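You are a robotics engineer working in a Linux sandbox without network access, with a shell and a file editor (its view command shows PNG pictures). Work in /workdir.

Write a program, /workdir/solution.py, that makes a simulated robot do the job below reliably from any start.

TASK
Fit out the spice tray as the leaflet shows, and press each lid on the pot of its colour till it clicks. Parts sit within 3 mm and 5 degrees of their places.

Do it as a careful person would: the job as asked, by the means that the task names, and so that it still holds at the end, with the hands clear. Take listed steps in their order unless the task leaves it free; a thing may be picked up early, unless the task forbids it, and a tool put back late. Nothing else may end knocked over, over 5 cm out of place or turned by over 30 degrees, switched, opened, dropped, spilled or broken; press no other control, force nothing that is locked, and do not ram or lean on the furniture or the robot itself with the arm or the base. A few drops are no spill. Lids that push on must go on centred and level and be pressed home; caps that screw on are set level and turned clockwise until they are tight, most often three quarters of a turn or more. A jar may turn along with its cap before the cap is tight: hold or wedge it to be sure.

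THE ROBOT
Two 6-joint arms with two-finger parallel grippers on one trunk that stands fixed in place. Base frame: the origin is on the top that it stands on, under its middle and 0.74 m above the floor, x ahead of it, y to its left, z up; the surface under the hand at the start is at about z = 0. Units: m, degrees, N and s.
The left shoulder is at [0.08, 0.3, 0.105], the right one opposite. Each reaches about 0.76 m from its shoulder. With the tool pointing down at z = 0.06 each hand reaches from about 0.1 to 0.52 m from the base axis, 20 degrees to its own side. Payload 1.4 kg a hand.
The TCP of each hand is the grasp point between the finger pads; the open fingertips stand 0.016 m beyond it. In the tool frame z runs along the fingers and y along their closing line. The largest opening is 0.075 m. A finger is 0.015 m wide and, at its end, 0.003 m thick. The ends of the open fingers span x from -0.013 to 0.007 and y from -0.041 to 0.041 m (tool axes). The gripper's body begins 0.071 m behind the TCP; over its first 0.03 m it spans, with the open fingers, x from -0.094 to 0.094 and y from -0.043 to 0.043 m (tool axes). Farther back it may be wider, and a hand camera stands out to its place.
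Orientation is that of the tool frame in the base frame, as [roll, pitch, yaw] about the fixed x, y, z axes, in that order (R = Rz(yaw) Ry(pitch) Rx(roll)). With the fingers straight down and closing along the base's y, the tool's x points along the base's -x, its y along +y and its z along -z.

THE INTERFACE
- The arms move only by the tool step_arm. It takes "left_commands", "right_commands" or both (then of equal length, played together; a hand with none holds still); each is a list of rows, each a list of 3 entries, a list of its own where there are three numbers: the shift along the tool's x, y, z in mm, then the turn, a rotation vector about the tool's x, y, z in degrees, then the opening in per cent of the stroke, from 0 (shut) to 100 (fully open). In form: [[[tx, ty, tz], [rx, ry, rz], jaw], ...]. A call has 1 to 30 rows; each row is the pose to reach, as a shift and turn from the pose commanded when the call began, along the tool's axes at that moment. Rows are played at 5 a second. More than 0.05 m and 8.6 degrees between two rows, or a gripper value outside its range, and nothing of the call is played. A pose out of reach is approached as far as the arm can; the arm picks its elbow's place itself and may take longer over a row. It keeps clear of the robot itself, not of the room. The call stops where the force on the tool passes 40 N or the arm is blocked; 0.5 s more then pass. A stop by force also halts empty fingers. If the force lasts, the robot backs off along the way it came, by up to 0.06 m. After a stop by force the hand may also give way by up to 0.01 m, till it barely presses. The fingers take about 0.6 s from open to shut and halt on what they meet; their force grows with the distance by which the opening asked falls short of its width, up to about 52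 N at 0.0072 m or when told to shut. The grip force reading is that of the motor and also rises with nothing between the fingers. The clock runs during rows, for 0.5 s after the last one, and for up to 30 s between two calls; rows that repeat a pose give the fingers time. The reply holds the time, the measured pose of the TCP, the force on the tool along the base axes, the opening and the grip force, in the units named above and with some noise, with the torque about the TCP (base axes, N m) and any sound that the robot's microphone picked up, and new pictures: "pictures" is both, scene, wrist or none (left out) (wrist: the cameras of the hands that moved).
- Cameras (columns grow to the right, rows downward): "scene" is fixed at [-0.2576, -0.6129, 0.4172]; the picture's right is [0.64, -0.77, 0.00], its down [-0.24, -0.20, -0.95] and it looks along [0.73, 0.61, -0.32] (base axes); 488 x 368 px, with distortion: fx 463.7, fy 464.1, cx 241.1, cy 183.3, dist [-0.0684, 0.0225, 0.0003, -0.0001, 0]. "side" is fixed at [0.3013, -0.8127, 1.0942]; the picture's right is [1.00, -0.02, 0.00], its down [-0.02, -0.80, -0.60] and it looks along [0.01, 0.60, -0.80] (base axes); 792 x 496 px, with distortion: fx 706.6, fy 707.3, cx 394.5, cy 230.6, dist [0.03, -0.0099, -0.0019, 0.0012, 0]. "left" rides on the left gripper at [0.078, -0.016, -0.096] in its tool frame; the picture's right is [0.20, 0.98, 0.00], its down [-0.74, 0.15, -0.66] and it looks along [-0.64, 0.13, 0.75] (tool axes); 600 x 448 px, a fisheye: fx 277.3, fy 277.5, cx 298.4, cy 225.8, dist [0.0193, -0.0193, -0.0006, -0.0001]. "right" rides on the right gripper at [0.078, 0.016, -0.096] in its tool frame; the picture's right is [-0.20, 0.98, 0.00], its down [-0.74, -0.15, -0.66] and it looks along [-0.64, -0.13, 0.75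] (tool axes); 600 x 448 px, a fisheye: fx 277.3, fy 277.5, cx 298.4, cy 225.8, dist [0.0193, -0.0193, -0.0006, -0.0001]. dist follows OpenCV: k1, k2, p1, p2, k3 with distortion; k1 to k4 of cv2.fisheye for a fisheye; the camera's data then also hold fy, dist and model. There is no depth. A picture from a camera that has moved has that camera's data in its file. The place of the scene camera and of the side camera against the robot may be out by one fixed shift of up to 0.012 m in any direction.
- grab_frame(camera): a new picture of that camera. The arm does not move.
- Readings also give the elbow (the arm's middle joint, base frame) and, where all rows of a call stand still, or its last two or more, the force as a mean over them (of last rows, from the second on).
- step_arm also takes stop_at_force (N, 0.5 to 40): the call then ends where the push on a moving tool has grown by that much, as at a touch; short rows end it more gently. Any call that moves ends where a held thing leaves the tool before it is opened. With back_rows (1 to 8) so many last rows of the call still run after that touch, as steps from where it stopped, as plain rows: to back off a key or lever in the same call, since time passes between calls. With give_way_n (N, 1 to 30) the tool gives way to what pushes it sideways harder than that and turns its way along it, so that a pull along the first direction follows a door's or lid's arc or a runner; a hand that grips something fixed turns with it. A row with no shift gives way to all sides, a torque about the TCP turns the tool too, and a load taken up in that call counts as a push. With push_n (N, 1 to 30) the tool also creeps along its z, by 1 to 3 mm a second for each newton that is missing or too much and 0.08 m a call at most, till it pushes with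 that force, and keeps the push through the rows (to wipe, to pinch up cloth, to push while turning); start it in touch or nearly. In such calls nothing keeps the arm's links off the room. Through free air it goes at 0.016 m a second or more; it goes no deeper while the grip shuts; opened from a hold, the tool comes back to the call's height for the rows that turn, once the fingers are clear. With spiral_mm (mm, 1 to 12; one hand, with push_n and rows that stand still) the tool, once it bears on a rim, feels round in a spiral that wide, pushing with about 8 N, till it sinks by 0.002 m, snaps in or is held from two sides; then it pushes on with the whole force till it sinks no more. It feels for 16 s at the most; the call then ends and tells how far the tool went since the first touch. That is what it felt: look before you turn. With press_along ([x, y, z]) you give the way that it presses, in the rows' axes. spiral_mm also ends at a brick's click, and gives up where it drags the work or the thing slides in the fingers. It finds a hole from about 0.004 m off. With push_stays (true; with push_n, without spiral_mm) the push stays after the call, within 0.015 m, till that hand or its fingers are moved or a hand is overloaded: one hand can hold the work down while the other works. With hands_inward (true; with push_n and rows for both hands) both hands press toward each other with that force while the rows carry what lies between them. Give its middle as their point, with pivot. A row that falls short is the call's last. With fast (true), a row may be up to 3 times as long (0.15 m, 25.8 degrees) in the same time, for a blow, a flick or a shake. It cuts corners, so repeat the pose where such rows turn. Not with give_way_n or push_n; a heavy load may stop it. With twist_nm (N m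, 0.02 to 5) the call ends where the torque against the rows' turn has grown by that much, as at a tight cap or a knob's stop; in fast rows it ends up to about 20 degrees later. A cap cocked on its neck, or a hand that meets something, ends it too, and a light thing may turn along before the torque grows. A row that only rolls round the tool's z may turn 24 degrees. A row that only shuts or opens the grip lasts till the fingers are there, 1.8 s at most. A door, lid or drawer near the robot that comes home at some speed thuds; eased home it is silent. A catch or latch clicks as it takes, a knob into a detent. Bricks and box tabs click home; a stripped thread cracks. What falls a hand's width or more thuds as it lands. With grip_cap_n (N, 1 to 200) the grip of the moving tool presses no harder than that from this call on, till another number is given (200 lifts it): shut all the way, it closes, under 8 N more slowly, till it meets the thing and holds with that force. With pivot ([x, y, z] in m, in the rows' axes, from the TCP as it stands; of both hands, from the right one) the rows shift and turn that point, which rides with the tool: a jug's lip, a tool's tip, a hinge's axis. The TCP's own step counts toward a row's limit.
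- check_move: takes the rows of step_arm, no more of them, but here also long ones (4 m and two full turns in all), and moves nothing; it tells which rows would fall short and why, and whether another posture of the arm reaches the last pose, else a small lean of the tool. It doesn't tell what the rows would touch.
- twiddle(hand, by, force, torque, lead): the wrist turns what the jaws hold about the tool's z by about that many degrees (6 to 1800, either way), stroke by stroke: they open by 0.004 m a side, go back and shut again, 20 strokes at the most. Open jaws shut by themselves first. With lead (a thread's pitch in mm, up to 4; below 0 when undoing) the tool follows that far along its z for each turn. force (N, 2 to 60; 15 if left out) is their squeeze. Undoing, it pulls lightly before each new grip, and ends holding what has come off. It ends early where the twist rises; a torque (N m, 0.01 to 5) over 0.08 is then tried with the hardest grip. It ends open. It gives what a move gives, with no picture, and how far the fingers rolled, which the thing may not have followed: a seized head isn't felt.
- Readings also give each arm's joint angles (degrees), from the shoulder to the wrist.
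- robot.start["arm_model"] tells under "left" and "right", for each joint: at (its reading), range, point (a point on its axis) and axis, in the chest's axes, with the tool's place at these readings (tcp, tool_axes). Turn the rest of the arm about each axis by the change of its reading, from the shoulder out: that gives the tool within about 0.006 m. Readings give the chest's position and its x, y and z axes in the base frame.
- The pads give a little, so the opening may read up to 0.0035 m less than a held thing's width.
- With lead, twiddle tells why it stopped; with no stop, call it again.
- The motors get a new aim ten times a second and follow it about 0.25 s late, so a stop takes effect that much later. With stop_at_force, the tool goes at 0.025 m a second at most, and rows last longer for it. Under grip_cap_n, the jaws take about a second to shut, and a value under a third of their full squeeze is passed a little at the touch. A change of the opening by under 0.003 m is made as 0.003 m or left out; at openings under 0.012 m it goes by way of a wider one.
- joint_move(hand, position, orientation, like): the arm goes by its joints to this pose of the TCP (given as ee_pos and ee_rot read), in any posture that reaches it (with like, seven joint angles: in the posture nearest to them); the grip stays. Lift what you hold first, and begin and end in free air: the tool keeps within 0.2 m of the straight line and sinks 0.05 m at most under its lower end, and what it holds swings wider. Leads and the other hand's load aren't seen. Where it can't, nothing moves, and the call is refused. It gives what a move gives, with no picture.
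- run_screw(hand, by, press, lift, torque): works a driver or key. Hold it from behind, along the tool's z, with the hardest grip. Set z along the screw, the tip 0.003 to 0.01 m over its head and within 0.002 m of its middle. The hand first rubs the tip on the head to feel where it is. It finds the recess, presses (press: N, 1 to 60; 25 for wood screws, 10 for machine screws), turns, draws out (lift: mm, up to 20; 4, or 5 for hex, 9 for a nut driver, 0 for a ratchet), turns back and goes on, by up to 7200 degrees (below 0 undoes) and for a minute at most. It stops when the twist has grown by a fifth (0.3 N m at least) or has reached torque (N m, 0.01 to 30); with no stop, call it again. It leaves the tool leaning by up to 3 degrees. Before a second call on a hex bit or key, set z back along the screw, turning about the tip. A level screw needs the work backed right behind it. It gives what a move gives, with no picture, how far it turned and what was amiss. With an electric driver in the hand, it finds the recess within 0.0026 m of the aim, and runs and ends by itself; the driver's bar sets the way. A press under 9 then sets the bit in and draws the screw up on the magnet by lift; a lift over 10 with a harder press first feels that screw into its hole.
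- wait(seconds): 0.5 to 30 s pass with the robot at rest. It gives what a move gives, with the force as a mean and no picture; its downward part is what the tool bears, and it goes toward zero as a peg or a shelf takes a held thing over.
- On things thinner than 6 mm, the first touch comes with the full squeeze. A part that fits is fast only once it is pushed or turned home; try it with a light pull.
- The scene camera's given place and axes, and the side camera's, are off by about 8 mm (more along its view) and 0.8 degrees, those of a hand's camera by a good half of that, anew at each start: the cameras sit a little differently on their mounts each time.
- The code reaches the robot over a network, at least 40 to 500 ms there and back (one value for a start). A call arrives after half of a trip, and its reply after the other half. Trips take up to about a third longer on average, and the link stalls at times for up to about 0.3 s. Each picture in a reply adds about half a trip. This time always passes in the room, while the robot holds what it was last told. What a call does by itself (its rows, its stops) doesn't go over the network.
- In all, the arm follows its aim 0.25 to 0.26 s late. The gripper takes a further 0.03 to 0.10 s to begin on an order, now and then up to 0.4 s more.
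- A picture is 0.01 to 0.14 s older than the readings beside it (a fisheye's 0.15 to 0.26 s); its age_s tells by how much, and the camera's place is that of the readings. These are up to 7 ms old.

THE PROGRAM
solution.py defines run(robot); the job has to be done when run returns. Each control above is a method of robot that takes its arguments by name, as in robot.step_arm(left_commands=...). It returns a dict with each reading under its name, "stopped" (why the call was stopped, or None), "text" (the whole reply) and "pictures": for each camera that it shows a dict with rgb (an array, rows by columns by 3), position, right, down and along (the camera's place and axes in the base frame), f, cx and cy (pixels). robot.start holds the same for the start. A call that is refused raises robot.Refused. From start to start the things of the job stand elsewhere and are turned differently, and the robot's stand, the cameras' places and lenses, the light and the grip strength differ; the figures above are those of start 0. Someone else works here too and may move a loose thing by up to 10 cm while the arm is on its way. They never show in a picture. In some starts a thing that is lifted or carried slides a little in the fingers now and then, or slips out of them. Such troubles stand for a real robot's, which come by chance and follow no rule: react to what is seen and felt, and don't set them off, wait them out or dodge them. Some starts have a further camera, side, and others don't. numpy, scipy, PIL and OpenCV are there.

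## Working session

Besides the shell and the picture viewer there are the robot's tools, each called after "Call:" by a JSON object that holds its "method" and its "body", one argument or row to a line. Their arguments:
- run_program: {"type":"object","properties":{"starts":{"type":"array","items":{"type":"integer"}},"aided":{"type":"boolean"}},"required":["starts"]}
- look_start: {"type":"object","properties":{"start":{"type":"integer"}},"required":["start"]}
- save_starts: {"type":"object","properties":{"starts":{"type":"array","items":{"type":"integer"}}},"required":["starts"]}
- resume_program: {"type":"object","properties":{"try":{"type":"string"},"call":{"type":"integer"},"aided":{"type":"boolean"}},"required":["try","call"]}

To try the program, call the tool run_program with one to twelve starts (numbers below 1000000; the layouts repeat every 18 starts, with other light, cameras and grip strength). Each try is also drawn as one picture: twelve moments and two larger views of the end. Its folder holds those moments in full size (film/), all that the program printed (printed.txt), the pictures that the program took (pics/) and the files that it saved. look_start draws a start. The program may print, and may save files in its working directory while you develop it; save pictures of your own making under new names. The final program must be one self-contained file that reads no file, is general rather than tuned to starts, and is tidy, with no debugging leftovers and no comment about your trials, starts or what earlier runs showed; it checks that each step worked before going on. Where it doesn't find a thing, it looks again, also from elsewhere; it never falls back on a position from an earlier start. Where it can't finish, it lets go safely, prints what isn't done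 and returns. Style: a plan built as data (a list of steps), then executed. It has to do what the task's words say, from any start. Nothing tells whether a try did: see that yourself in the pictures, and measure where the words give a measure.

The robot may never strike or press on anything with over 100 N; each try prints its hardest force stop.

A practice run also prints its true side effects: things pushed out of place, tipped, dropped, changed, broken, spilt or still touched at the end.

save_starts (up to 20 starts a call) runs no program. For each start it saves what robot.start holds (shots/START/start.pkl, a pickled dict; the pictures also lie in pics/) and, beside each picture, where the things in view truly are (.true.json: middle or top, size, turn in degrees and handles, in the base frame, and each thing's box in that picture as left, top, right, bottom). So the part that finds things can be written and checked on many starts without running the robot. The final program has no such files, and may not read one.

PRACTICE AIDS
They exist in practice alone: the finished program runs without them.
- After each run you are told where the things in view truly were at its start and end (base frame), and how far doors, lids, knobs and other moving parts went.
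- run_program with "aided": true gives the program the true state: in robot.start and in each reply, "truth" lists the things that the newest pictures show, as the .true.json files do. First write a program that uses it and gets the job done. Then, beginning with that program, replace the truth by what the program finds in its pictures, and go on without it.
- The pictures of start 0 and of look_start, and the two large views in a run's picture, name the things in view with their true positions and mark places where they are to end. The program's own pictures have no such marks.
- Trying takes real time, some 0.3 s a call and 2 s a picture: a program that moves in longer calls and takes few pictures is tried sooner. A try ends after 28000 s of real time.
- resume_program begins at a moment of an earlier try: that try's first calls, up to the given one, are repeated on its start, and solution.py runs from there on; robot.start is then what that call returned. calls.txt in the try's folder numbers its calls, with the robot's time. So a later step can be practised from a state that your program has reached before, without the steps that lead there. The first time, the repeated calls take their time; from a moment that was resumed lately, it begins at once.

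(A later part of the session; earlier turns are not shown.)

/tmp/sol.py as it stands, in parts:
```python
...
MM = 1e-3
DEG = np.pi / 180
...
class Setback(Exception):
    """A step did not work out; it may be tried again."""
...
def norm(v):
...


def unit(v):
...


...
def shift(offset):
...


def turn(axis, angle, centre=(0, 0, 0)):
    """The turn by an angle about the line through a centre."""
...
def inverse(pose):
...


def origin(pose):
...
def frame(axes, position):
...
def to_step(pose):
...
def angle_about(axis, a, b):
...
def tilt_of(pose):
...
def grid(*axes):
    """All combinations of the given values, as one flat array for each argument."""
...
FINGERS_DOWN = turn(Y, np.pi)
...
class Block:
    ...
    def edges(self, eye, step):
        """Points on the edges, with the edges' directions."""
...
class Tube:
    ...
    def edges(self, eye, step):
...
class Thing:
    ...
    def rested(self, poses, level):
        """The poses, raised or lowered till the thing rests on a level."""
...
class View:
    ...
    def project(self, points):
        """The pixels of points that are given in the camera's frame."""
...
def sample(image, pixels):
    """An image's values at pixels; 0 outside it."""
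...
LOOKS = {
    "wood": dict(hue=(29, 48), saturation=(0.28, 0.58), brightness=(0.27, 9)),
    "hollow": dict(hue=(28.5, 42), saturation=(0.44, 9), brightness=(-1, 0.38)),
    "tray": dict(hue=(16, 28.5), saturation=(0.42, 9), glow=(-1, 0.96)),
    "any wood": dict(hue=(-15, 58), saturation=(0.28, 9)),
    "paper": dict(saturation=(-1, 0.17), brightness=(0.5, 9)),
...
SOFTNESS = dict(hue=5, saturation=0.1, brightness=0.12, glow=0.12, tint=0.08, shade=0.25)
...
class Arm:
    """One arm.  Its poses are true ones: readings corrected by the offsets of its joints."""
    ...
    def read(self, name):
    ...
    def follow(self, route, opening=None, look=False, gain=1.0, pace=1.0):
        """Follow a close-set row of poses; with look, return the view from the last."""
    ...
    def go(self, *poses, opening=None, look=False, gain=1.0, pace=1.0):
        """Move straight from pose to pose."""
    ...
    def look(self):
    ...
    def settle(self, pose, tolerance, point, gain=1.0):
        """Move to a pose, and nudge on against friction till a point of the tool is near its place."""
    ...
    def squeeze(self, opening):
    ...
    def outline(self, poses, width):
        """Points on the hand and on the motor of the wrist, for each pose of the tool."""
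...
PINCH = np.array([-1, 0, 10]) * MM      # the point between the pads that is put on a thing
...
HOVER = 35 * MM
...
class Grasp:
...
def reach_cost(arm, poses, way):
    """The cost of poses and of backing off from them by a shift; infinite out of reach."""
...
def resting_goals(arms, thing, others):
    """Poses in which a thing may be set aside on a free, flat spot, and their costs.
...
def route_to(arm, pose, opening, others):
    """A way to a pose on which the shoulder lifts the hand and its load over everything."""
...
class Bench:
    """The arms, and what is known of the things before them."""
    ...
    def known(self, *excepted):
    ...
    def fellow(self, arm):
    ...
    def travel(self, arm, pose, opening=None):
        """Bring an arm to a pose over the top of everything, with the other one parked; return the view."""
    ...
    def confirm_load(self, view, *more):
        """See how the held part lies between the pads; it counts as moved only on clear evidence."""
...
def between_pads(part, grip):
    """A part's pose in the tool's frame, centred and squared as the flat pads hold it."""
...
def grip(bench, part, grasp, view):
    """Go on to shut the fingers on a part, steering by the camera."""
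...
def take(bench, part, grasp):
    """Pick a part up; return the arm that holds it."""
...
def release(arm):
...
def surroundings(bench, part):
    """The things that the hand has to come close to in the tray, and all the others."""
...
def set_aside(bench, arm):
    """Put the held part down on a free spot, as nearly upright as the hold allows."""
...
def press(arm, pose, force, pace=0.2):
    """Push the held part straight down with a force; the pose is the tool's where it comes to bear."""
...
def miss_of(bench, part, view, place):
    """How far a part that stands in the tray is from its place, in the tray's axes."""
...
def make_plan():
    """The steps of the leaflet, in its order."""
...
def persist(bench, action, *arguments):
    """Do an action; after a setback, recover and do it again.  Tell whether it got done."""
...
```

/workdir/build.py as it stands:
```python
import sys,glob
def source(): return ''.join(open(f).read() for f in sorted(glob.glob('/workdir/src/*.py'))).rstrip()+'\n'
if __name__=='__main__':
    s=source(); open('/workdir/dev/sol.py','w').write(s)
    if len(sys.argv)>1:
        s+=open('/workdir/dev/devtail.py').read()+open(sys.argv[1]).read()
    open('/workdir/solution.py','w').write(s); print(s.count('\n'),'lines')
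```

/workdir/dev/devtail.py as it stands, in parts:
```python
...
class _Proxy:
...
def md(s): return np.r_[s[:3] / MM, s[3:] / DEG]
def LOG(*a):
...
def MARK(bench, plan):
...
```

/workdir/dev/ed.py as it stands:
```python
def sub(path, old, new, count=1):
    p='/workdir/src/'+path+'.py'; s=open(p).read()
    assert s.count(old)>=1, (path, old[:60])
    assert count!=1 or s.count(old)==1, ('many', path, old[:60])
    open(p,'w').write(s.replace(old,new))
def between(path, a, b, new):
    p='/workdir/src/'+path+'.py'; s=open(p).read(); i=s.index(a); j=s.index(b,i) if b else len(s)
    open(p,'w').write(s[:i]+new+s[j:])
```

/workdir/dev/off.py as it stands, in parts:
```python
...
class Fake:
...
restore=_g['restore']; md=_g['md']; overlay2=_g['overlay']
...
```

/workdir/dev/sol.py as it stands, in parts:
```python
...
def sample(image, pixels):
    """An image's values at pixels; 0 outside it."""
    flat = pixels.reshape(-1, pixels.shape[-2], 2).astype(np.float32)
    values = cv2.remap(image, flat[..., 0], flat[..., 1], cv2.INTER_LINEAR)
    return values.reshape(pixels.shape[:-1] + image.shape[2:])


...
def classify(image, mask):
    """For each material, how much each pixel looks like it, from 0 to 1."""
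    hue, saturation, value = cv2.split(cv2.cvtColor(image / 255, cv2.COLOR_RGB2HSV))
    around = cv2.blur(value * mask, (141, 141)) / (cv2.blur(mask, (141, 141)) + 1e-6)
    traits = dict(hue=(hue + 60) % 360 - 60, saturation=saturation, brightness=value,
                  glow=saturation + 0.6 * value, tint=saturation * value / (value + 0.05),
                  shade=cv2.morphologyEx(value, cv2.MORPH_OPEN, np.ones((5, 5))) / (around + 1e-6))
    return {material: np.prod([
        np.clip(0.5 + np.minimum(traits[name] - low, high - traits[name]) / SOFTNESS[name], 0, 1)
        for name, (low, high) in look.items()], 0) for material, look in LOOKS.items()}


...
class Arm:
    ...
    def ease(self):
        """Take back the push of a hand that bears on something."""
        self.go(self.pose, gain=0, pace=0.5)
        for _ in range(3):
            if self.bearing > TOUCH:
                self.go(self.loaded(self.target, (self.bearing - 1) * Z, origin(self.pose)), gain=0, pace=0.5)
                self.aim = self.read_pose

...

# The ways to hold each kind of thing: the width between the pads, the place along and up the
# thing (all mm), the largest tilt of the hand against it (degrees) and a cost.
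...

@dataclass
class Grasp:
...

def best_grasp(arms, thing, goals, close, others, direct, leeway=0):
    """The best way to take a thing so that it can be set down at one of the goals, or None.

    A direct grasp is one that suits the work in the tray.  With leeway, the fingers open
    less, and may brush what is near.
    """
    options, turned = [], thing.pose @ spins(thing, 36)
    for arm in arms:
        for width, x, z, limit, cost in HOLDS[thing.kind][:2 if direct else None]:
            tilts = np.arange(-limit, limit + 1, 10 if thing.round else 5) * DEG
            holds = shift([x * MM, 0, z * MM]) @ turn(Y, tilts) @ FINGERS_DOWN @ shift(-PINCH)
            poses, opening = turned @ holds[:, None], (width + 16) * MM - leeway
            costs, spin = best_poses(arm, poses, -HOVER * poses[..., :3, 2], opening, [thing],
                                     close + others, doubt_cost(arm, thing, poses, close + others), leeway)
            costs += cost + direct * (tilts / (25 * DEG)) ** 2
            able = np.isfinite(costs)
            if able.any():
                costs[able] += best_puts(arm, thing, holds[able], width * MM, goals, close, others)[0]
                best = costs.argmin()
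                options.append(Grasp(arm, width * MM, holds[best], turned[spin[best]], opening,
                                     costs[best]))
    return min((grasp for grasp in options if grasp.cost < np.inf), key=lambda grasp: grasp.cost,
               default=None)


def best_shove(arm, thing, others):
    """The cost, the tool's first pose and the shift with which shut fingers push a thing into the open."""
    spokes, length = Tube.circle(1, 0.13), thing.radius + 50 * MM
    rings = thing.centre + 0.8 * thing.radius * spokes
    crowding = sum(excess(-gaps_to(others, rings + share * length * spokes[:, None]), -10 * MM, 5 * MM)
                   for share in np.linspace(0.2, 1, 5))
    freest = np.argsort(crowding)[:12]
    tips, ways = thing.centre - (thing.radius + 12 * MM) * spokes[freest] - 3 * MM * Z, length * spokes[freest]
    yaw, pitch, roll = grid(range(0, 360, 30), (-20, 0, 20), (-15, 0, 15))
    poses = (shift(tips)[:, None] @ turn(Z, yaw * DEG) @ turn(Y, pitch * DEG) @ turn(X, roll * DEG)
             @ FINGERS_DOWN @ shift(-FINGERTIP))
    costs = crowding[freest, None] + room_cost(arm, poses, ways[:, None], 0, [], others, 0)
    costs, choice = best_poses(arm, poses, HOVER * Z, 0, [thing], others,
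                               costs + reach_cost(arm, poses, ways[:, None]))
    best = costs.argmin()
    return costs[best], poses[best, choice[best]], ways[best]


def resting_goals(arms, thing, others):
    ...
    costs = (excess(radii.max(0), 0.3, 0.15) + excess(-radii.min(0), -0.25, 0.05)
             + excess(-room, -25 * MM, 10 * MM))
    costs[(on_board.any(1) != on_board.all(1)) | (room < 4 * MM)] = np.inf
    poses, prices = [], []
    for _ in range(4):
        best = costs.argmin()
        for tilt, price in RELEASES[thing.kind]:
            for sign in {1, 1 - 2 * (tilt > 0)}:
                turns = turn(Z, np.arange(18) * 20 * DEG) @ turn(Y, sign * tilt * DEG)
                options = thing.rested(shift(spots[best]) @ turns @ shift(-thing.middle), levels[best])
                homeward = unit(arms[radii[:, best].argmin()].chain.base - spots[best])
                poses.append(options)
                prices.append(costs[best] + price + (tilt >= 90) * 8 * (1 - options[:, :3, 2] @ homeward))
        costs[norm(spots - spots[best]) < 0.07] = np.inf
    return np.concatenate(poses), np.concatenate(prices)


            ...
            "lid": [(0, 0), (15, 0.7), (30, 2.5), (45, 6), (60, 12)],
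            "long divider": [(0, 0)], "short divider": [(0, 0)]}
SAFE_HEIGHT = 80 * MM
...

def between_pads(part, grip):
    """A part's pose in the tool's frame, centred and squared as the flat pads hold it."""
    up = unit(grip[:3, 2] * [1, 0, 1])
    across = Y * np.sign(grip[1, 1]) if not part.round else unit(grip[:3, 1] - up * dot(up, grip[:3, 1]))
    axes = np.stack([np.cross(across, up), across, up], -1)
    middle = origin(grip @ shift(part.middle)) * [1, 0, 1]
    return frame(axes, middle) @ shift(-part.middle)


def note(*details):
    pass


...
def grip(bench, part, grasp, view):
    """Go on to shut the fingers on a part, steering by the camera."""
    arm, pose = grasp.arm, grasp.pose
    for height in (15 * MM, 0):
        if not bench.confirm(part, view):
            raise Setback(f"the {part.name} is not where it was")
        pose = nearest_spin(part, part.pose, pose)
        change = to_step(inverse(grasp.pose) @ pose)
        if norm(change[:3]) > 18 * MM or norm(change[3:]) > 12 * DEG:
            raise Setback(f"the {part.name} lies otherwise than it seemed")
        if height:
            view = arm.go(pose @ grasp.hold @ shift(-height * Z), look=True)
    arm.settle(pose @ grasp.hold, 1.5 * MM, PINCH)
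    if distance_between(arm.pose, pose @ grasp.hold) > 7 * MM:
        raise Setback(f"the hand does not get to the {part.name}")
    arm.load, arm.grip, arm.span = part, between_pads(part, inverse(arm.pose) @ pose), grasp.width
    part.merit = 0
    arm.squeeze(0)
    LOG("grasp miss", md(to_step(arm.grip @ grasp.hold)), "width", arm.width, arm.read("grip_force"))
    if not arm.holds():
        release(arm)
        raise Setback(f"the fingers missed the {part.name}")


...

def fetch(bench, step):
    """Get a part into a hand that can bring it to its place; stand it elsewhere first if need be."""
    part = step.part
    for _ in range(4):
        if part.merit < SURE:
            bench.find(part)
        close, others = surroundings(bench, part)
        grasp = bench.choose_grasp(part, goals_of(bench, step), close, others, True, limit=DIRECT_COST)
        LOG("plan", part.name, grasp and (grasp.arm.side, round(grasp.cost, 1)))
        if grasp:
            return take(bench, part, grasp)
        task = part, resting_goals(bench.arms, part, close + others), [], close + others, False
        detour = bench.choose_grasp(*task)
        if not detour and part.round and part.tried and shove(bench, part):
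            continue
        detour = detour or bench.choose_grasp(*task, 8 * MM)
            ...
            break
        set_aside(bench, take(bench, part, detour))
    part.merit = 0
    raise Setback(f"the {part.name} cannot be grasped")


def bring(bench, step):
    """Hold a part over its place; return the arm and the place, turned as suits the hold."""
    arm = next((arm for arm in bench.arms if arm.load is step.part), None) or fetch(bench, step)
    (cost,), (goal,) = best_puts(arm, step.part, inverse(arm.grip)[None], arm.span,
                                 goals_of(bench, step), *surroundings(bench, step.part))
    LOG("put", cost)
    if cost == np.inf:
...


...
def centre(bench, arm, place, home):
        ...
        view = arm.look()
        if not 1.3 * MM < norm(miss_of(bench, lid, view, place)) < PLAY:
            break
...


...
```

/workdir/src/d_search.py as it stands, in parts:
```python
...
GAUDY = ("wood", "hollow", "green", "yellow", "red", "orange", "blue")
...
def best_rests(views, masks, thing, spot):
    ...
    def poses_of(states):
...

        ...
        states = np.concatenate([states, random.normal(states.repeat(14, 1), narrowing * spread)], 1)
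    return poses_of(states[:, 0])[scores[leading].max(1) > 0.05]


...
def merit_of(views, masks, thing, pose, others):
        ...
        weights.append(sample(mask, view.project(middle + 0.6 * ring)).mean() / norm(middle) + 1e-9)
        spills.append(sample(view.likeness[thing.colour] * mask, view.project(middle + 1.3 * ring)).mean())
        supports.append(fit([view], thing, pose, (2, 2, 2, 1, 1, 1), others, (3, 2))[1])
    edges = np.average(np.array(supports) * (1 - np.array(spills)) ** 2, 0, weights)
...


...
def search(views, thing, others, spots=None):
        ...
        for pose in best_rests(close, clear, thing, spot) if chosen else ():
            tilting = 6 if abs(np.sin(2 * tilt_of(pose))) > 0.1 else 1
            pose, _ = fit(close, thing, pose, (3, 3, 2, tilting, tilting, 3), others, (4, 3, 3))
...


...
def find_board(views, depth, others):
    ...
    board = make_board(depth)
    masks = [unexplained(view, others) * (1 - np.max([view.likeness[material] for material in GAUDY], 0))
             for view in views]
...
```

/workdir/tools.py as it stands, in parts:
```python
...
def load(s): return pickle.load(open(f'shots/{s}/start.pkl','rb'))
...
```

```bash
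cd /workdir; cat > /tmp/a.py <<'E'
import sys; sys.path.insert(0,"/workdir/dev")
from off import *
st=load(0); arms=[Arm(Fake(st),h) for h in ('left','right')]
print(arms[0].chain.range/DEG)
x, y, z, yaw, roll, slant = grid((0.18,0.24,0.3), (-0.06,0,0.06), (0.12,0.16), range(0,360,15), (-55,-45,-35,35,45,55), (-15,0,15))
P = shift(np.c_[x,y,z]) @ turn(Z,yaw*DEG) @ turn(Y, slant*DEG) @ turn(X, roll*DEG)
for giver,taker in (arms,):
  for gx in (32,-32):
    for r in (90,-90):
        A=shift(np.array([gx,-6.5*np.sign(r),14])*MM)@turn(X,r*DEG)@FINGERS_DOWN@shift(-PINCH)
        ca=reach_cost(giver,P@A,-60*MM*(P@A)[:,:3,2])
        for t in (-20,0,20):
            B=turn(Z,np.pi*(gx<0))@shift(np.array([-24,0,21])*MM)@turn(Y,t*DEG)@FINGERS_DOWN@shift(-PINCH)
            c=ca+reach_cost(taker,P@B,-60*MM*(P@B)[:,:3,2]); i=c.argmin()
            gap=norm(giver.outline(P[i]@A,.028)[:,None]-taker.outline(P[i]@B,.02)).min()
            print(giver.side,gx,r,t,'%.1f'%c[i],x[i],y[i],z[i],yaw[i],roll[i],slant[i],'gap %.0f'%(gap/MM),np.isfinite(c).sum())
E
python /tmp/a.py
```

```text
[[-148.    173.  ]
 [ -88.    118.  ]
 [  31.74  175.  ]
 [ -88.     88.  ]
 [   2.    178.  ]
 [-118.    118.  ]]
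left 32 90 -20 inf 0.18 -0.06 0.12 0 -55 -15 gap 33 0
left 32 90 0 4.6 0.18 0.06 0.12 180 -35 15 gap 19 10
left 32 90 20 3.5 0.18 0.0 0.12 180 -45 -15 gap 4 48
left 32 -90 -20 2.3 0.3 0.06 0.16 15 45 15 gap 33 649
left 32 -90 0 2.2 0.3 0.06 0.16 15 45 0 gap 19 564
left 32 -90 20 2.1 0.3 -0.06 0.16 345 45 -15 gap 4 325
left -32 90 -20 2.3 0.18 0.06 0.12 240 -45 0 gap 12 375
left -32 90 0 2.5 0.18 0.0 0.12 225 -45 15 gap 6 194
left -32 90 20 2.7 0.18 0.06 0.12 210 -55 15 gap 4 40
left -32 -90 -20 2.3 0.18 -0.06 0.12 300 55 -15 gap 12 106
left -32 -90 0 2.4 0.18 -0.06 0.12 315 45 -15 gap 6 218
left -32 -90 20 2.5 0.18 0.0 0.12 330 45 0 gap 4 278
```

```bash
cd /workdir; cat > /tmp/e.py <<'E'
import sys; sys.path.insert(0,'/workdir/dev')
from ed import *
# memory
sub('c_vision','''    """An image's values at pixels; 0 outside it."""
    flat = pixels.reshape(-1, pixels.shape[-2], 2).astype(np.float32)
    values = cv2.remap(image, flat[..., 0], flat[..., 1], cv2.INTER_LINEAR)
    return values.reshape(pixels.shape[:-1] + image.shape[2:])
''','''    """An image's values at pixels, with bytes taken as shares of 255; 0 outside it."""
    flat = pixels.reshape(-1, pixels.shape[-2], 2).astype(np.float32)
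    values = cv2.remap(image, flat[..., 0], flat[..., 1], cv2.INTER_LINEAR)
    return values.reshape(pixels.shape[:-1] + image.shape[2:]) / np.float32(255 if image.itemsize == 1 else 1)
''')
sub('c_vision','''how much each pixel looks like it, from 0 to 1."""''','''how much each pixel looks like it, from 0 to 255."""''')
sub('c_vision','''    return {material: np.prod([
        np.clip(0.5 + np.minimum(traits[name] - low, high - traits[name]) / SOFTNESS[name], 0, 1)
        for name, (low, high) in look.items()], 0) for material, look in LOOKS.items()}
''','''    return {material: cv2.convertScaleAbs(np.prod([
        np.clip(0.5 + np.minimum(traits[name] - low, high - traits[name]) / SOFTNESS[name], 0, 1)
        for name, (low, high) in look.items()], 0), alpha=255) for material, look in LOOKS.items()}
''')
sub('d_search','''        spills.append(sample(view.likeness[thing.colour] * mask, view.project(middle + 1.3 * ring)).mean())
''','''        around = view.project(middle + 1.3 * ring)
        spills.append(np.mean(sample(view.likeness[thing.colour], around) * sample(mask, around)))
''')
sub('d_search','''(1 - np.max([view.likeness[material] for material in GAUDY], 0))''','''(1 - np.max([view.likeness[m] for m in GAUDY], 0) / np.float32(255))''')
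# trim
sub('i_skills','''    for _ in range(3):
        if norm(miss_of(bench, lid, view, place)) < 1.8 * MM:
''','''    for tolerance in (1.4 * MM, 1.8 * MM, 2.2 * MM):
        if norm(miss_of(bench, lid, view, place)) < tolerance:
''')
sub('i_skills','''if not 1.3 * MM < norm(miss_of''','''if not 1.1 * MM < norm(miss_of''')
# lying dividers
between('g_planning','# The ways to hold each kind','@dataclass','''# The ways to hold each kind of thing: the width between the pads and the point that they pinch
# (mm), the hand's roll about the thing's x and its largest tilt about y (degrees), and a cost.
# The first ones suit the work in the tray; a lying divider is taken by its edges.
HOLDS = {
    "pot": [(44, (0, 0, 36.5), 0, 20, 0), (44, (0, 0, 38.5), 0, 50, 0.5), (44, (0, 0, 30), 0, 180, 2)],
    "lid": [(14, (0, 0, 17.5), 0, 20, 0), (14, (0, 0, 19.5), 0, 40, 0.5), (44, (0, 0, 7), 0, 180, 6)],
    "long divider": [(4, (-12, 0, 20), 0, 40, 0)],
    "short divider": [(4, (-24, 0, 21), 0, 40, 0)]}
for ways in HOLDS["long divider"], HOLDS["short divider"]:
    ways += [(28, (x, -8 * side, 14), 90 * side, 5, cost) for x, side, cost
             in ((40, -1, 2), (40, 1, 3), (-40, -1, 3), (-40, 1, 3))]


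''')
sub('g_planning','''def best_grasp(''','''def holds_at(point, roll, tilts):
    """The tool's poses in a thing's frame for one way of holding it, at each of the tilts."""
    return shift(np.array(point) * MM) @ turn(X, roll * DEG) @ turn(Y, tilts) @ FINGERS_DOWN @ shift(-PINCH)


def best_grasp(''')
sub('g_planning','''        for width, x, z, limit, cost in HOLDS[thing.kind][:2 if direct else None]:
            tilts = np.arange(-limit, limit + 1, 10 if thing.round else 5) * DEG
            holds = shift([x * MM, 0, z * MM]) @ turn(Y, tilts) @ FINGERS_DOWN @ shift(-PINCH)
''','''        for width, point, roll, limit, cost in HOLDS[thing.kind][:1 + thing.round if direct else None]:
            tilts = np.arange(-limit, limit + 1, 10 if thing.round else 5) * DEG
            holds = holds_at(point, roll, tilts)
''')
sub('g_planning','''def best_shove(''','''def best_handover(giver, taker):
    """The grasp by which one hand takes by its faces the divider that the other holds by its edges."""
    part, held = giver.load, inverse(giver.grip)
    width, point, *_ = HOLDS[part.kind][0]
    holds = turn(Z, np.pi * (held[0, 3] < 0)) @ holds_at(point, 0, np.array([-20, -10, 0]) * DEG)
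    x, y, yaw, slant, roll = grid((0.18, 0.24, 0.3), (-0.06, 0, 0.06), range(0, 360, 15), (-15, 0, 15),
                                  (-55, -45, -35, 35, 45, 55))
    poses = shift(np.c_[x, y, 0 * x + 0.14]) @ turn(Z, yaw * DEG) @ turn(Y, slant * DEG) @ turn(X, roll * DEG)
    costs = sum(reach_cost(arm, tools, -2 * HOVER * tools[..., :3, 2])
                for arm, tools in ((giver, poses @ held), (taker, poses @ holds[:, None])))
    hold, pose = np.unravel_index((costs + [[0], [1], [2]]).argmin(), costs.shape)
    return Grasp(taker, width * MM, holds[hold], poses[pose], 22 * MM, costs[hold, pose])


def best_shove(''')
sub('g_planning','''turn(Z, np.arange(18) * 20 * DEG) @ turn(Y, sign * tilt * DEG)''','''turn(Z, np.arange(18) * 20 * DEG) @ turn(Y if thing.round else X, sign * tilt * DEG)''')
sub('g_planning','''"long divider": [(0, 0)], "short divider": [(0, 0)]}''','''"long divider": [(0, 0), (90, 25)], "short divider": [(0, 0), (90, 25)]}''')
between('h_bench','def between_pads','def note','''def between_pads(part, grip):
    """A part's pose in the tool's frame, centred and squared as the flat pads hold it."""
    axis = grip[:3, 2 if part.round else abs(grip[1, :3]).argmax()]
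    squared = unit(axis * ([1, 0, 1] if part.round else Y))
    hinge = unit(np.cross(axis, squared))
    axes = turn(hinge, angle_about(hinge, axis, squared))[:3, :3] @ grip[:3, :3]
    return frame(axes, origin(grip @ shift(part.middle)) * [1, 0, 1]) @ shift(-part.middle)


''')
sub('i_skills','''    arm.load, arm.grip, arm.span = part, between_pads(part, inverse(arm.pose) @ pose), grasp.width
    part.merit = 0
    arm.squeeze(0)
    LOG("grasp miss", md(to_step(arm.grip @ grasp.hold)), "width", arm.width, arm.read("grip_force"))
    if not arm.holds():
        release(arm)
        raise Setback(f"the fingers missed the {part.name}")
''','''    if by_edges(part, grasp.width):
        press(arm, pose @ grasp.hold, 3, 0.1)
    part.merit = 0
    shut(part, grasp, pose)


def shut(part, grasp, pose):
    """Shut the fingers on a part that is at a pose."""
    arm = grasp.arm
    arm.load, arm.grip, arm.span = part, between_pads(part, inverse(arm.pose) @ pose), grasp.width
    arm.squeeze(0)
    LOG("grasp miss", md(to_step(arm.grip @ grasp.hold)), "width", arm.width, arm.read("grip_force"))
    if not arm.holds():
        release(arm)
        raise Setback(f"the fingers missed the {part.name}")


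def by_edges(part, width):
    return not part.round and width > 10 * MM
''')
sub('i_skills','''def fetch(bench, step):''','''def hand_over(bench, giver):
    """Pass a divider that is held by its edges to the other hand; return that arm."""
    part, taker = giver.load, bench.fellow(giver)
    grasp = best_handover(giver, taker)
    LOG("handover", grasp.cost, origin(grasp.pose) / MM)
    if grasp.cost == np.inf or not bench.confirm_load(bench.travel(giver, grasp.pose @ inverse(giver.grip))):
        raise Setback(f"the {part.name} cannot be handed over")
    tool = part.pose @ grasp.hold
    try:
        taker.follow(route_to(taker, tool @ shift(-2 * HOVER * Z), grasp.opening, bench.known(part)), grasp.opening)
        taker.settle(tool @ shift(-HOVER * Z), 1 * MM, PINCH)
        taker.settle(tool, 1.5 * MM, PINCH)
        shut(part, grasp, part.pose)
        release(giver)
        giver.go(giver.pose @ shift(-2 * HOVER * Z), pace=0.5)
    finally:
        view = taker.go(taker.pose @ shift(-HOVER * Z), look=True, pace=0.5)
    if not bench.confirm_load(view):
        raise Setback(f"the {part.name} is not in the hand")
    return taker


def fetch(bench, step):''')
sub('i_skills','''        set_aside(bench, take(bench, part, detour))
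''','''        arm = take(bench, part, detour)
        if by_edges(part, arm.span):
            return arm
        set_aside(bench, arm)
''')
sub('i_skills','''or fetch(bench, step)
''','''or fetch(bench, step)
    if by_edges(step.part, arm.span):
        arm = hand_over(bench, arm)
''')
sub('d_search','''    return poses_of(states[:, 0])[scores[leading].max(1) > 0.05]
''','''    poses = poses_of(states[:, 0])[scores[leading].max(1) > 0.05]
    if not thing.round:     # only its notches tell which way round a divider lies
        poses = np.r_[poses, poses[tilt_of(poses) > 45 * DEG] @ turn(Y, np.pi, thing.middle)]
    return poses
''')
sub('d_search','''tilting = 6 if abs(np.sin(2 * tilt_of(pose))) > 0.1 else 1''','''tilting = 6 if abs(np.sin(2 * tilt_of(pose))) > 0.1 or thing.dropped else 1''')
E
tail -5 dev/ed.py; python /tmp/e.py; python dev/t_mem.py 040_start53 | tail -2; sed -n '/^def search/,/^def find_fixture/p' src/d_search.py | head -3
```

```text
    assert count!=1 or s.count(old)==1, ('many', path, old[:60])
    open(p,'w').write(s.replace(old,new))
def between(path, a, b, new):
    p='/workdir/src/'+path+'.py'; s=open(p).read(); i=s.index(a); j=s.index(b,i) if b else len(s)
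    open(p,'w').write(s[:i]+new+s[j:])
survey 386 57.763435223
[('long div', [458.0, 298.0, 33.0], 0.47), ('short di', [420.0, 299.0, 35.0], 0.53), ('short di', [502.0, 297.0, 31.0], 0.47), ('green po', [363.0, -84.0, 40.0], 0.68), ('yellow p', [557.0, -181.0, 18.0], 0.6), ('red pot', [419.0, -188.0, 35.0], 0.66), ('black po', [275.0, -188.0, 25.0], 0.62), ('orange p', [495.0, -14.0, 20.0], 0.48), ('blue pot', [381.0, -268.0, 36.0], 0.6), ('green li', [351.0, 301.0, 29.0], 0.5), ('yellow l', [230.0, 186.0, 23.0], 0.56), ('red lid', [334.0, 183.0, 31.0], 0.62), ('black li', [254.0, 275.0, 27.0], 0.51), ('orange l', [264.0, 400.0, 31.0], 0.62), ('blue lid', [343.0, 429.0, 23.0], 0.55)]
def search(views, thing, others, spots=None):
    """Find a thing in views, anywhere or near given spots: its likeliest pose and its merit."""
    masks = [unexplained(view, [other for other in others if not (thing.dropped and other.placed)])
```

```bash
cd /workdir; cat > dev/x_chaos2.py <<'E'
_rng = np.random.default_rng(); _follow = Arm.follow; _seen = set(); SHARE = 0.75
def _drop(self, route, opening=None, look=False, gain=1.0, pace=1.0):
    part = self.load
    if part and not part.round and id(part) not in _seen and not part.placed and len(route) > 10:
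        _seen.add(id(part))
        if _rng.random() < SHARE:
            k = max(3, int(len(route) * _rng.uniform(0.15, 0.8)))
            _follow(self, route[:k], opening, False, gain, pace)
            LOG('DROP', part.name, k, origin(self.pose @ self.grip) / MM); print('DROP', part.name, k)
            self.squeeze(self.span + 14 * MM); self.squeeze(0)
            raise Setback('test drop')
    return _follow(self, route, opening, look, gain, pace)
Arm.follow = _drop
def _go(robot):
    global TRIES
    TRIES = 4
    plan = make_plan(); bench = Bench(robot, list(dict.fromkeys(step.part for step in plan)))
    if persist(bench, Bench.survey):
        MARK(bench, plan)
        while len(plan) > 18:
            st = plan[0]
            if not persist(bench, st.skill, st):
                print('GAVE UP', st.part.name); LOG('GAVEUP', st.part.name); break
            plan.pop(0); MARK(bench, plan)
    persist(bench, withdraw)
def run(robot): _go(_Proxy(robot))
E
cat > /tmp/a.py <<'E'
import sys; sys.path.insert(0,"/workdir/dev")
from off import *
import time
bench,plan=restore('040_start53','s0')
for part in (plan[0].part,plan[2].part):
  keep=part.pose
  for yaw in (0,60,120,180,240,300):
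    part.pose=part.rested(shift([.2,.06,0])@turn(Z,yaw*DEG)@turn(X,90*DEG)@shift(-part.middle),0); part.dropped=True
    close,others=surroundings(bench,part); t=time.time()
    g=best_grasp(bench.arms,part,resting_goals(bench.arms,part,close+others),[],close+others,False)
    if g:
        a=g.arm; a.load,a.grip,a.span=part,between_pads(part,inverse(g.hold)),g.width; h=best_handover(a,bench.fellow(a))
        print(part.name,yaw,a.side,round(g.cost,1),origin(g.hold)/MM,'handover',round(h.cost,1),origin(h.pose),'%.1fs'%(time.time()-t)); a.load=None
    else: print(part.name,yaw,None)
  part.pose=keep
E
python /tmp/a.py; python build.py dev/x_chaos2.py
```

```text
long divider 0 left 33.6 [39. 18. 14.] handover 2.3 [0.3  0.06 0.14] 0.4s
long divider 60 right 33.8 [39. 18. 14.] handover 5.0 [ 0.18 -0.06  0.14] 0.4s
long divider 120 right 33.7 [39. 18. 14.] handover 5.0 [ 0.18 -0.06  0.14] 0.4s
long divider 180 right 34.3 [39. 18. 14.] handover 5.0 [ 0.18 -0.06  0.14] 0.5s
long divider 240 left 33.6 [39. 18. 14.] handover 2.3 [0.3  0.06 0.14] 0.5s
long divider 300 left 33.4 [39. 18. 14.] handover 2.3 [0.3  0.06 0.14] 0.3s
short divider 0 left 33.5 [39. 18. 14.] handover 2.3 [0.3  0.06 0.14] 0.4s
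short divider 60 right 33.7 [39. 18. 14.] handover 5.9 [ 0.18 -0.06  0.14] 0.4s
short divider 120 right 33.6 [39. 18. 14.] handover 5.9 [ 0.18 -0.06  0.14] 0.3s
short divider 180 right 34.2 [ 39. -18.  14.] handover 2.3 [ 0.3  -0.06  0.14] 0.5s
short divider 240 left 33.5 [39. 18. 14.] handover 2.3 [0.3  0.06 0.14] 0.5s
short divider 300 left 33.4 [39. 18. 14.] handover 2.3 [0.3  0.06 0.14] 0.3s
2327 lines
```

Call:
{"method": "run_program", "body": {
  "starts": [200,201,202,203,204,205,206],
  "aided": true
}}

```text
start 200: the program ran to its end; ended at 737 s after 161 calls; force stops 0; side effects: none; picture: runs/041_start200/film.png
truly, at the start (base frame, m): spice tray middle [0.332, -0.039, 0.018], turned -95.0 degrees; long divider middle [0.446, 0.205, 0.032], turned -90.0 degrees; short divider middle [0.403, 0.205, 0.032], turned -90.0 degrees; short divider middle [0.489, 0.205, 0.032], turned -90.0 degrees; red spice pot middle [0.288, -0.29, 0.039], turned 123.0 degrees; yellow spice pot middle [0.393, -0.463, 0.022], turned -175.0 degrees; green spice pot middle [0.468, -0.131, 0.021], turned -150.0 degrees; blue spice pot middle [0.288, -0.364, 0.039], turned 38.0 degrees; orange spice pot middle [0.389, -0.242, 0.039], turned -136.0 degrees; black spice pot middle [0.462, -0.291, 0.039], turned -81.0 degrees; red pot lid middle [0.405, 0.096, 0.03], turned -91.0 degrees; yellow pot lid middle [0.302, 0.11, 0.03], turned 17.0 degrees; green pot lid middle [0.289, 0.182, 0.03], turned 89.0 degrees; blue pot lid middle [0.338, 0.281, 0.03], turned -90.0 degrees; orange pot lid middle [0.251, 0.337, 0.021], turned -36.0 degrees; black pot lid middle [0.231, 0.225, 0.03], turned -90.0 degrees
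truly, at the end (base frame, m): spice tray middle [0.332, -0.039, 0.018], turned -95.0 degrees; long divider middle [0.428, 0.1, 0.028], turned -82.0 degrees; short divider middle [0.403, 0.205, 0.032], turned -90.0 degrees; short divider middle [0.489, 0.205, 0.032], turned -90.0 degrees; red spice pot middle [0.288, -0.29, 0.039], turned 123.0 degrees; yellow spice pot middle [0.393, -0.463, 0.022], turned -175.0 degrees; green spice pot middle [0.468, -0.131, 0.021], turned -150.0 degrees; blue spice pot middle [0.288, -0.364, 0.039], turned 38.0 degrees; orange spice pot middle [0.389, -0.242, 0.039], turned -136.0 degrees; black spice pot middle [0.462, -0.291, 0.039], turned -81.0 degrees; red pot lid middle [0.404, 0.098, 0.03], turned -97.0 degrees; yellow pot lid middle [0.302, 0.11, 0.03], turned 17.0 degrees; green pot lid middle [0.289, 0.182, 0.03], turned 89.0 degrees; blue pot lid middle [0.338, 0.281, 0.03], turned -90.0 degrees; orange pot lid middle [0.251, 0.337, 0.021], turned -36.0 degrees; black pot lid middle [0.231, 0.225, 0.03], turned -90.0 degrees
DROP long divider 10
setback: test drop
setback: the long divider is not in sight
setback: the long divider is not in sight
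setback: the long divider is not in sight
GAVE UP long divider

start 201: the program ran to its end; ended at 686 s after 353 calls; force stops 0; side effects: none; picture: runs/041_start201/film.png
truly, at the start (base frame, m): spice tray middle [0.405, 0.084, 0.018], turned 7.0 degrees; long divider middle [0.446, 0.305, 0.032], turned -90.0 degrees; short divider middle [0.403, 0.305, 0.032], turned -90.0 degrees; short divider middle [0.489, 0.305, 0.032], turned -90.0 degrees; red spice pot middle [0.231, -0.154, 0.021], turned 117.0 degrees; yellow spice pot middle [0.493, -0.074, 0.028], turned -7.0 degrees; green spice pot middle [0.307, -0.16, 0.039], turned 81.0 degrees; blue spice pot middle [0.34, -0.272, 0.039], turned 177.0 degrees; orange spice pot middle [0.302, -0.038, 0.028], turned 104.0 degrees; black spice pot middle [0.23, -0.229, 0.021], turned -12.0 degrees; red pot lid middle [0.362, 0.229, 0.03], turned -94.0 degrees; yellow pot lid middle [0.251, 0.235, 0.03], turned 47.0 degrees; green pot lid middle [0.325, 0.303, 0.03], turned -76.0 degrees; blue pot lid middle [0.324, 0.394, 0.03], turned 6.0 degrees; orange pot lid middle [0.262, 0.381, 0.03], turned -90.0 degrees; black pot lid middle [0.262, 0.305, 0.03], turned -90.0 degrees
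truly, at the end (base frame, m): spice tray middle [0.406, 0.081, 0.018], turned 7.0 degrees; long divider middle [0.406, 0.081, 0.022], turned 7.0 degrees; short divider middle [0.434, 0.085, 0.022], turned -83.0 degrees; short divider middle [0.378, 0.078, 0.022], turned 97.0 degrees; red spice pot middle [0.231, -0.154, 0.021], turned 117.0 degrees; yellow spice pot middle [0.493, -0.074, 0.028], turned -7.0 degrees; green spice pot middle [0.376, -0.182, 0.039], turned 84.0 degrees; blue spice pot middle [0.34, -0.272, 0.039], turned 177.0 degrees; orange spice pot middle [0.302, -0.038, 0.028], turned 104.0 degrees; black spice pot middle [0.23, -0.229, 0.021], turned -12.0 degrees; red pot lid middle [0.362, 0.229, 0.03], turned -94.0 degrees; yellow pot lid middle [0.251, 0.235, 0.03], turned 47.0 degrees; green pot lid middle [0.325, 0.303, 0.03], turned -76.0 degrees; blue pot lid middle [0.324, 0.394, 0.03], turned 6.0 degrees; orange pot lid middle [0.262, 0.381, 0.03], turned -90.0 degrees; black pot lid middle [0.262, 0.305, 0.03], turned -90.0 degrees
DROP long divider 8
setback: test drop
setback: the long divider is not held as it has to be
DROP short divider 4
setback: test drop
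setback: the short divider is not held as it has to be
DROP short divider 4
setback: test drop
setback: the short divider does not find its grooves
setback: the short divider does not find its grooves

start 202: the program ran to its end; ended at 631 s after 215 calls; force stops 0; side effects: none; picture: runs/041_start202/film.png
truly, at the start (base frame, m): spice tray middle [0.343, -0.035, 0.018], turned -94.0 degrees; long divider middle [0.444, 0.21, 0.032], turned -88.0 degrees; short divider middle [0.401, 0.208, 0.032], turned -88.0 degrees; short divider middle [0.487, 0.212, 0.032], turned -88.0 degrees; red spice pot middle [0.235, -0.275, 0.021], turned -2.0 degrees; yellow spice pot middle [0.494, -0.403, 0.029], turned -156.0 degrees; green spice pot middle [0.36, -0.216, 0.039], turned -64.0 degrees; blue spice pot middle [0.404, -0.37, 0.039], turned -29.0 degrees; orange spice pot middle [0.454, -0.212, 0.039], turned 37.0 degrees; black spice pot middle [0.217, -0.173, 0.022], turned 88.0 degrees; red pot lid middle [0.356, 0.128, 0.03], turned 47.0 degrees; yellow pot lid middle [0.272, 0.109, 0.03], turned -124.0 degrees; green pot lid middle [0.336, 0.206, 0.03], turned -88.0 degrees; blue pot lid middle [0.333, 0.281, 0.03], turned -88.0 degrees; orange pot lid middle [0.428, 0.341, 0.021], turned -104.0 degrees; black pot lid middle [0.26, 0.202, 0.03], turned -88.0 degrees
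truly, at the end (base frame, m): spice tray middle [0.34, -0.035, 0.018], turned -93.0 degrees; long divider middle [0.339, -0.034, 0.022], turned -93.0 degrees; short divider middle [0.338, -0.063, 0.022], turned -3.0 degrees; short divider middle [0.341, -0.007, 0.022], turned 177.0 degrees; red spice pot middle [0.235, -0.275, 0.021], turned -2.0 degrees; yellow spice pot middle [0.494, -0.403, 0.029], turned -156.0 degrees; green spice pot middle [0.36, -0.216, 0.039], turned -64.0 degrees; blue spice pot middle [0.404, -0.37, 0.039], turned -29.0 degrees; orange spice pot middle [0.454, -0.212, 0.039], turned 37.0 degrees; black spice pot middle [0.217, -0.173, 0.022], turned 88.0 degrees; red pot lid middle [0.355, 0.128, 0.03], turned 47.0 degrees; yellow pot lid middle [0.272, 0.109, 0.03], turned -124.0 degrees; green pot lid middle [0.336, 0.206, 0.03], turned -88.0 degrees; blue pot lid middle [0.333, 0.281, 0.03], turned -88.0 degrees; orange pot lid middle [0.428, 0.341, 0.021], turned -103.0 degrees; black pot lid middle [0.26, 0.202, 0.03], turned -88.0 degrees
DROP short divider 8
setback: test drop
setback: the short divider does not find its grooves

start 203: the program ran to its end; ended at 225 s after 78 calls; force stops 0; side effects: none; picture: runs/041_start203/film.png
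truly, at the start (base frame, m): spice tray middle [0.315, 0.066, 0.018], turned -98.0 degrees; long divider middle [0.446, 0.305, 0.032], turned -90.0 degrees; short divider middle [0.403, 0.305, 0.032], turned -90.0 degrees; short divider middle [0.489, 0.305, 0.032], turned -90.0 degrees; red spice pot middle [0.336, -0.185, 0.039], turned 151.0 degrees; yellow spice pot middle [0.459, -0.137, 0.021], turned 74.0 degrees; green spice pot middle [0.3, -0.108, 0.039], turned 75.0 degrees; blue spice pot middle [0.319, -0.354, 0.022], turned 176.0 degrees; orange spice pot middle [0.424, -0.216, 0.039], turned 15.0 degrees; black spice pot middle [0.205, -0.144, 0.028], turned 91.0 degrees; red pot lid middle [0.467, 0.169, 0.019], turned 150.0 degrees; yellow pot lid middle [0.272, 0.216, 0.03], turned 88.0 degrees; green pot lid middle [0.338, 0.305, 0.03], turned -90.0 degrees; blue pot lid middle [0.362, 0.411, 0.03], turned 89.0 degrees; orange pot lid middle [0.272, 0.42, 0.03], turned 11.0 degrees; black pot lid middle [0.262, 0.305, 0.03], turned -90.0 degrees
truly, at the end (base frame, m): spice tray middle [0.315, 0.066, 0.018], turned -98.0 degrees; long divider middle [0.43, 0.241, 0.026], turned -82.0 degrees; short divider middle [0.402, 0.305, 0.032], turned -90.0 degrees; short divider middle [0.489, 0.305, 0.032], turned -90.0 degrees; red spice pot middle [0.336, -0.185, 0.039], turned 151.0 degrees; yellow spice pot middle [0.459, -0.137, 0.021], turned 74.0 degrees; green spice pot middle [0.3, -0.108, 0.039], turned 75.0 degrees; blue spice pot middle [0.319, -0.354, 0.022], turned 176.0 degrees; orange spice pot middle [0.424, -0.216, 0.039], turned 15.0 degrees; black spice pot middle [0.205, -0.144, 0.028], turned 91.0 degrees; red pot lid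 middle [0.467, 0.169, 0.019], turned 151.0 degrees; yellow pot lid middle [0.272, 0.216, 0.03], turned 88.0 degrees; green pot lid middle [0.338, 0.305, 0.03], turned -90.0 degrees; blue pot lid middle [0.362, 0.411, 0.03], turned 89.0 degrees; orange pot lid middle [0.272, 0.42, 0.03], turned 11.0 degrees; black pot lid middle [0.262, 0.305, 0.03], turned -90.0 degrees
DROP long divider 7
setback: test drop
setback: the fingers missed the long divider
setback: the fingers missed the long divider
setback: the fingers missed the long divider
GAVE UP long divider

start 204: the program ran to its end; ended at 346 s after 148 calls; force stops 0; side effects: none; picture: runs/041_start204/film.png
truly, at the start (base frame, m): spice tray middle [0.295, -0.042, 0.018], turned 170.0 degrees; long divider middle [0.446, 0.205, 0.032], turned -90.0 degrees; short divider middle [0.403, 0.205, 0.032], turned -90.0 degrees; short divider middle [0.489, 0.205, 0.032], turned -90.0 degrees; red spice pot middle [0.443, -0.209, 0.039], turned 35.0 degrees; yellow spice pot middle [0.492, -0.287, 0.028], turned 104.0 degrees; green spice pot middle [0.228, -0.244, 0.021], turned 110.0 degrees; blue spice pot middle [0.403, -0.457, 0.022], turned 2.0 degrees; orange spice pot middle [0.327, -0.183, 0.039], turned 110.0 degrees; black spice pot middle [0.369, -0.28, 0.039], turned -171.0 degrees; red pot lid middle [0.334, 0.182, 0.03], turned -69.0 degrees; yellow pot lid middle [0.266, 0.088, 0.03], turned -90.0 degrees; green pot lid middle [0.471, 0.07, 0.02], turned 115.0 degrees; blue pot lid middle [0.357, 0.323, 0.03], turned 8.0 degrees; orange pot lid middle [0.261, 0.336, 0.022], turned -3.0 degrees; black pot lid middle [0.236, 0.226, 0.03], turned -72.0 degrees
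truly, at the end (base frame, m): spice tray middle [0.295, -0.042, 0.018], turned 170.0 degrees; long divider middle [0.295, -0.042, 0.022], turned -10.0 degrees; short divider middle [0.323, -0.046, 0.022], turned 80.0 degrees; short divider middle [0.267, -0.037, 0.022], turned -100.0 degrees; red spice pot middle [0.443, -0.209, 0.039], turned 35.0 degrees; yellow spice pot middle [0.492, -0.287, 0.028], turned 104.0 degrees; green spice pot middle [0.228, -0.244, 0.021], turned 110.0 degrees; blue spice pot middle [0.403, -0.457, 0.022], turned 2.0 degrees; orange spice pot middle [0.327, -0.183, 0.039], turned 110.0 degrees; black spice pot middle [0.369, -0.28, 0.039], turned -171.0 degrees; red pot lid middle [0.334, 0.182, 0.03], turned -69.0 degrees; yellow pot lid middle [0.266, 0.088, 0.03], turned -90.0 degrees; green pot lid middle [0.471, 0.07, 0.02], turned 115.0 degrees; blue pot lid middle [0.357, 0.323, 0.03], turned 8.0 degrees; orange pot lid middle [0.261, 0.336, 0.022], turned -3.0 degrees; black pot lid middle [0.236, 0.226, 0.03], turned -72.0 degrees
DROP short divider 6
setback: test drop

start 205: the program ran to its end; ended at 705 s after 346 calls; force stops 0; side effects: none; picture: runs/041_start205/film.png
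truly, at the start (base frame, m): spice tray middle [0.33, 0.062, 0.018], turned -101.0 degrees; long divider middle [0.446, 0.305, 0.032], turned -90.0 degrees; short divider middle [0.403, 0.305, 0.032], turned -90.0 degrees; short divider middle [0.489, 0.305, 0.032], turned -90.0 degrees; red spice pot middle [0.241, -0.12, 0.028], turned -146.0 degrees; yellow spice pot middle [0.419, -0.286, 0.039], turned 11.0 degrees; green spice pot middle [0.455, -0.041, 0.028], turned -27.0 degrees; blue spice pot middle [0.286, -0.298, 0.039], turned 167.0 degrees; orange spice pot middle [0.301, -0.204, 0.039], turned 94.0 degrees; black spice pot middle [0.421, -0.128, 0.039], turned -48.0 degrees; red pot lid middle [0.469, 0.17, 0.019], turned 39.0 degrees; yellow pot lid middle [0.25, 0.208, 0.03], turned 79.0 degrees; green pot lid middle [0.322, 0.32, 0.03], turned 87.0 degrees; blue pot lid middle [0.31, 0.436, 0.021], turned -155.0 degrees; orange pot lid middle [0.216, 0.389, 0.021], turned -106.0 degrees; black pot lid middle [0.253, 0.277, 0.03], turned -25.0 degrees
truly, at the end (base frame, m): spice tray middle [0.329, 0.059, 0.018], turned -101.0 degrees; long divider middle [0.329, 0.059, 0.022], turned -100.0 degrees; short divider middle [0.324, 0.032, 0.022], turned 169.0 degrees; short divider middle [0.334, 0.087, 0.022], turned 170.0 degrees; red spice pot middle [0.241, -0.12, 0.028], turned -146.0 degrees; yellow spice pot middle [0.419, -0.286, 0.039], turned 11.0 degrees; green spice pot middle [0.455, -0.041, 0.028], turned -27.0 degrees; blue spice pot middle [0.286, -0.298, 0.039], turned 167.0 degrees; orange spice pot middle [0.301, -0.204, 0.039], turned 94.0 degrees; black spice pot middle [0.421, -0.128, 0.039], turned -48.0 degrees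; red pot lid middle [0.469, 0.17, 0.019], turned 39.0 degrees; yellow pot lid middle [0.25, 0.208, 0.03], turned 79.0 degrees; green pot lid middle [0.322, 0.32, 0.03], turned 87.0 degrees; blue pot lid middle [0.31, 0.436, 0.021], turned -154.0 degrees; orange pot lid middle [0.216, 0.389, 0.021], turned -106.0 degrees; black pot lid middle [0.253, 0.277, 0.03], turned -25.0 degrees
DROP long divider 3
setback: test drop
setback: the long divider does not find its grooves
DROP short divider 18
setback: test drop
setback: the short divider does not find its grooves
setback: the short divider does not find its grooves

start 206: the program ran to its end; ended at 241 s after 99 calls; force stops 0; side effects: none; picture: runs/041_start206/film.png
truly, at the start (base frame, m): spice tray middle [0.357, -0.016, 0.018], turned -6.0 degrees; long divider middle [0.446, 0.205, 0.032], turned -90.0 degrees; short divider middle [0.403, 0.205, 0.032], turned -90.0 degrees; short divider middle [0.489, 0.205, 0.032], turned -90.0 degrees; red spice pot middle [0.369, -0.306, 0.039], turned -98.0 degrees; yellow spice pot middle [0.342, -0.383, 0.039], turned 5.0 degrees; green spice pot middle [0.223, -0.159, 0.022], turned 81.0 degrees; blue spice pot middle [0.256, -0.362, 0.039], turned 142.0 degrees; orange spice pot middle [0.476, -0.193, 0.039], turned 45.0 degrees; black spice pot middle [0.445, -0.319, 0.039], turned -59.0 degrees; red pot lid middle [0.316, 0.102, 0.03], turned -107.0 degrees; yellow pot lid middle [0.217, 0.124, 0.021], turned 84.0 degrees; green pot lid middle [0.296, 0.221, 0.03], turned -80.0 degrees; blue pot lid middle [0.338, 0.281, 0.03], turned -90.0 degrees; orange pot lid middle [0.262, 0.281, 0.03], turned -90.0 degrees; black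 pot lid middle [0.216, 0.19, 0.021], turned -105.0 degrees
truly, at the end (base frame, m): spice tray middle [0.358, -0.016, 0.018], turned -6.0 degrees; long divider middle [0.358, -0.016, 0.022], turned -6.0 degrees; short divider middle [0.417, 0.124, 0.026], turned -106.0 degrees; short divider middle [0.489, 0.205, 0.032], turned -90.0 degrees; red spice pot middle [0.369, -0.306, 0.039], turned -98.0 degrees; yellow spice pot middle [0.342, -0.383, 0.039], turned 5.0 degrees; green spice pot middle [0.223, -0.159, 0.022], turned 81.0 degrees; blue spice pot middle [0.256, -0.362, 0.039], turned 142.0 degrees; orange spice pot middle [0.476, -0.193, 0.039], turned 45.0 degrees; black spice pot middle [0.445, -0.319, 0.039], turned -59.0 degrees; red pot lid middle [0.316, 0.102, 0.03], turned -107.0 degrees; yellow pot lid middle [0.216, 0.124, 0.021], turned 84.0 degrees; green pot lid middle [0.296, 0.221, 0.03], turned -80.0 degrees; blue pot lid middle [0.338, 0.281, 0.03], turned -90.0 degrees; orange pot lid middle [0.262, 0.281, 0.03], turned -90.0 degrees; black pot lid middle [0.216, 0.19, 0.021], turned -106.0 degrees
DROP short divider 9
setback: test drop
setback: the hand does not get to the short divider
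setback: the hand does not get to the short divider
setback: the fingers missed the short divider
GAVE UP short divider
```

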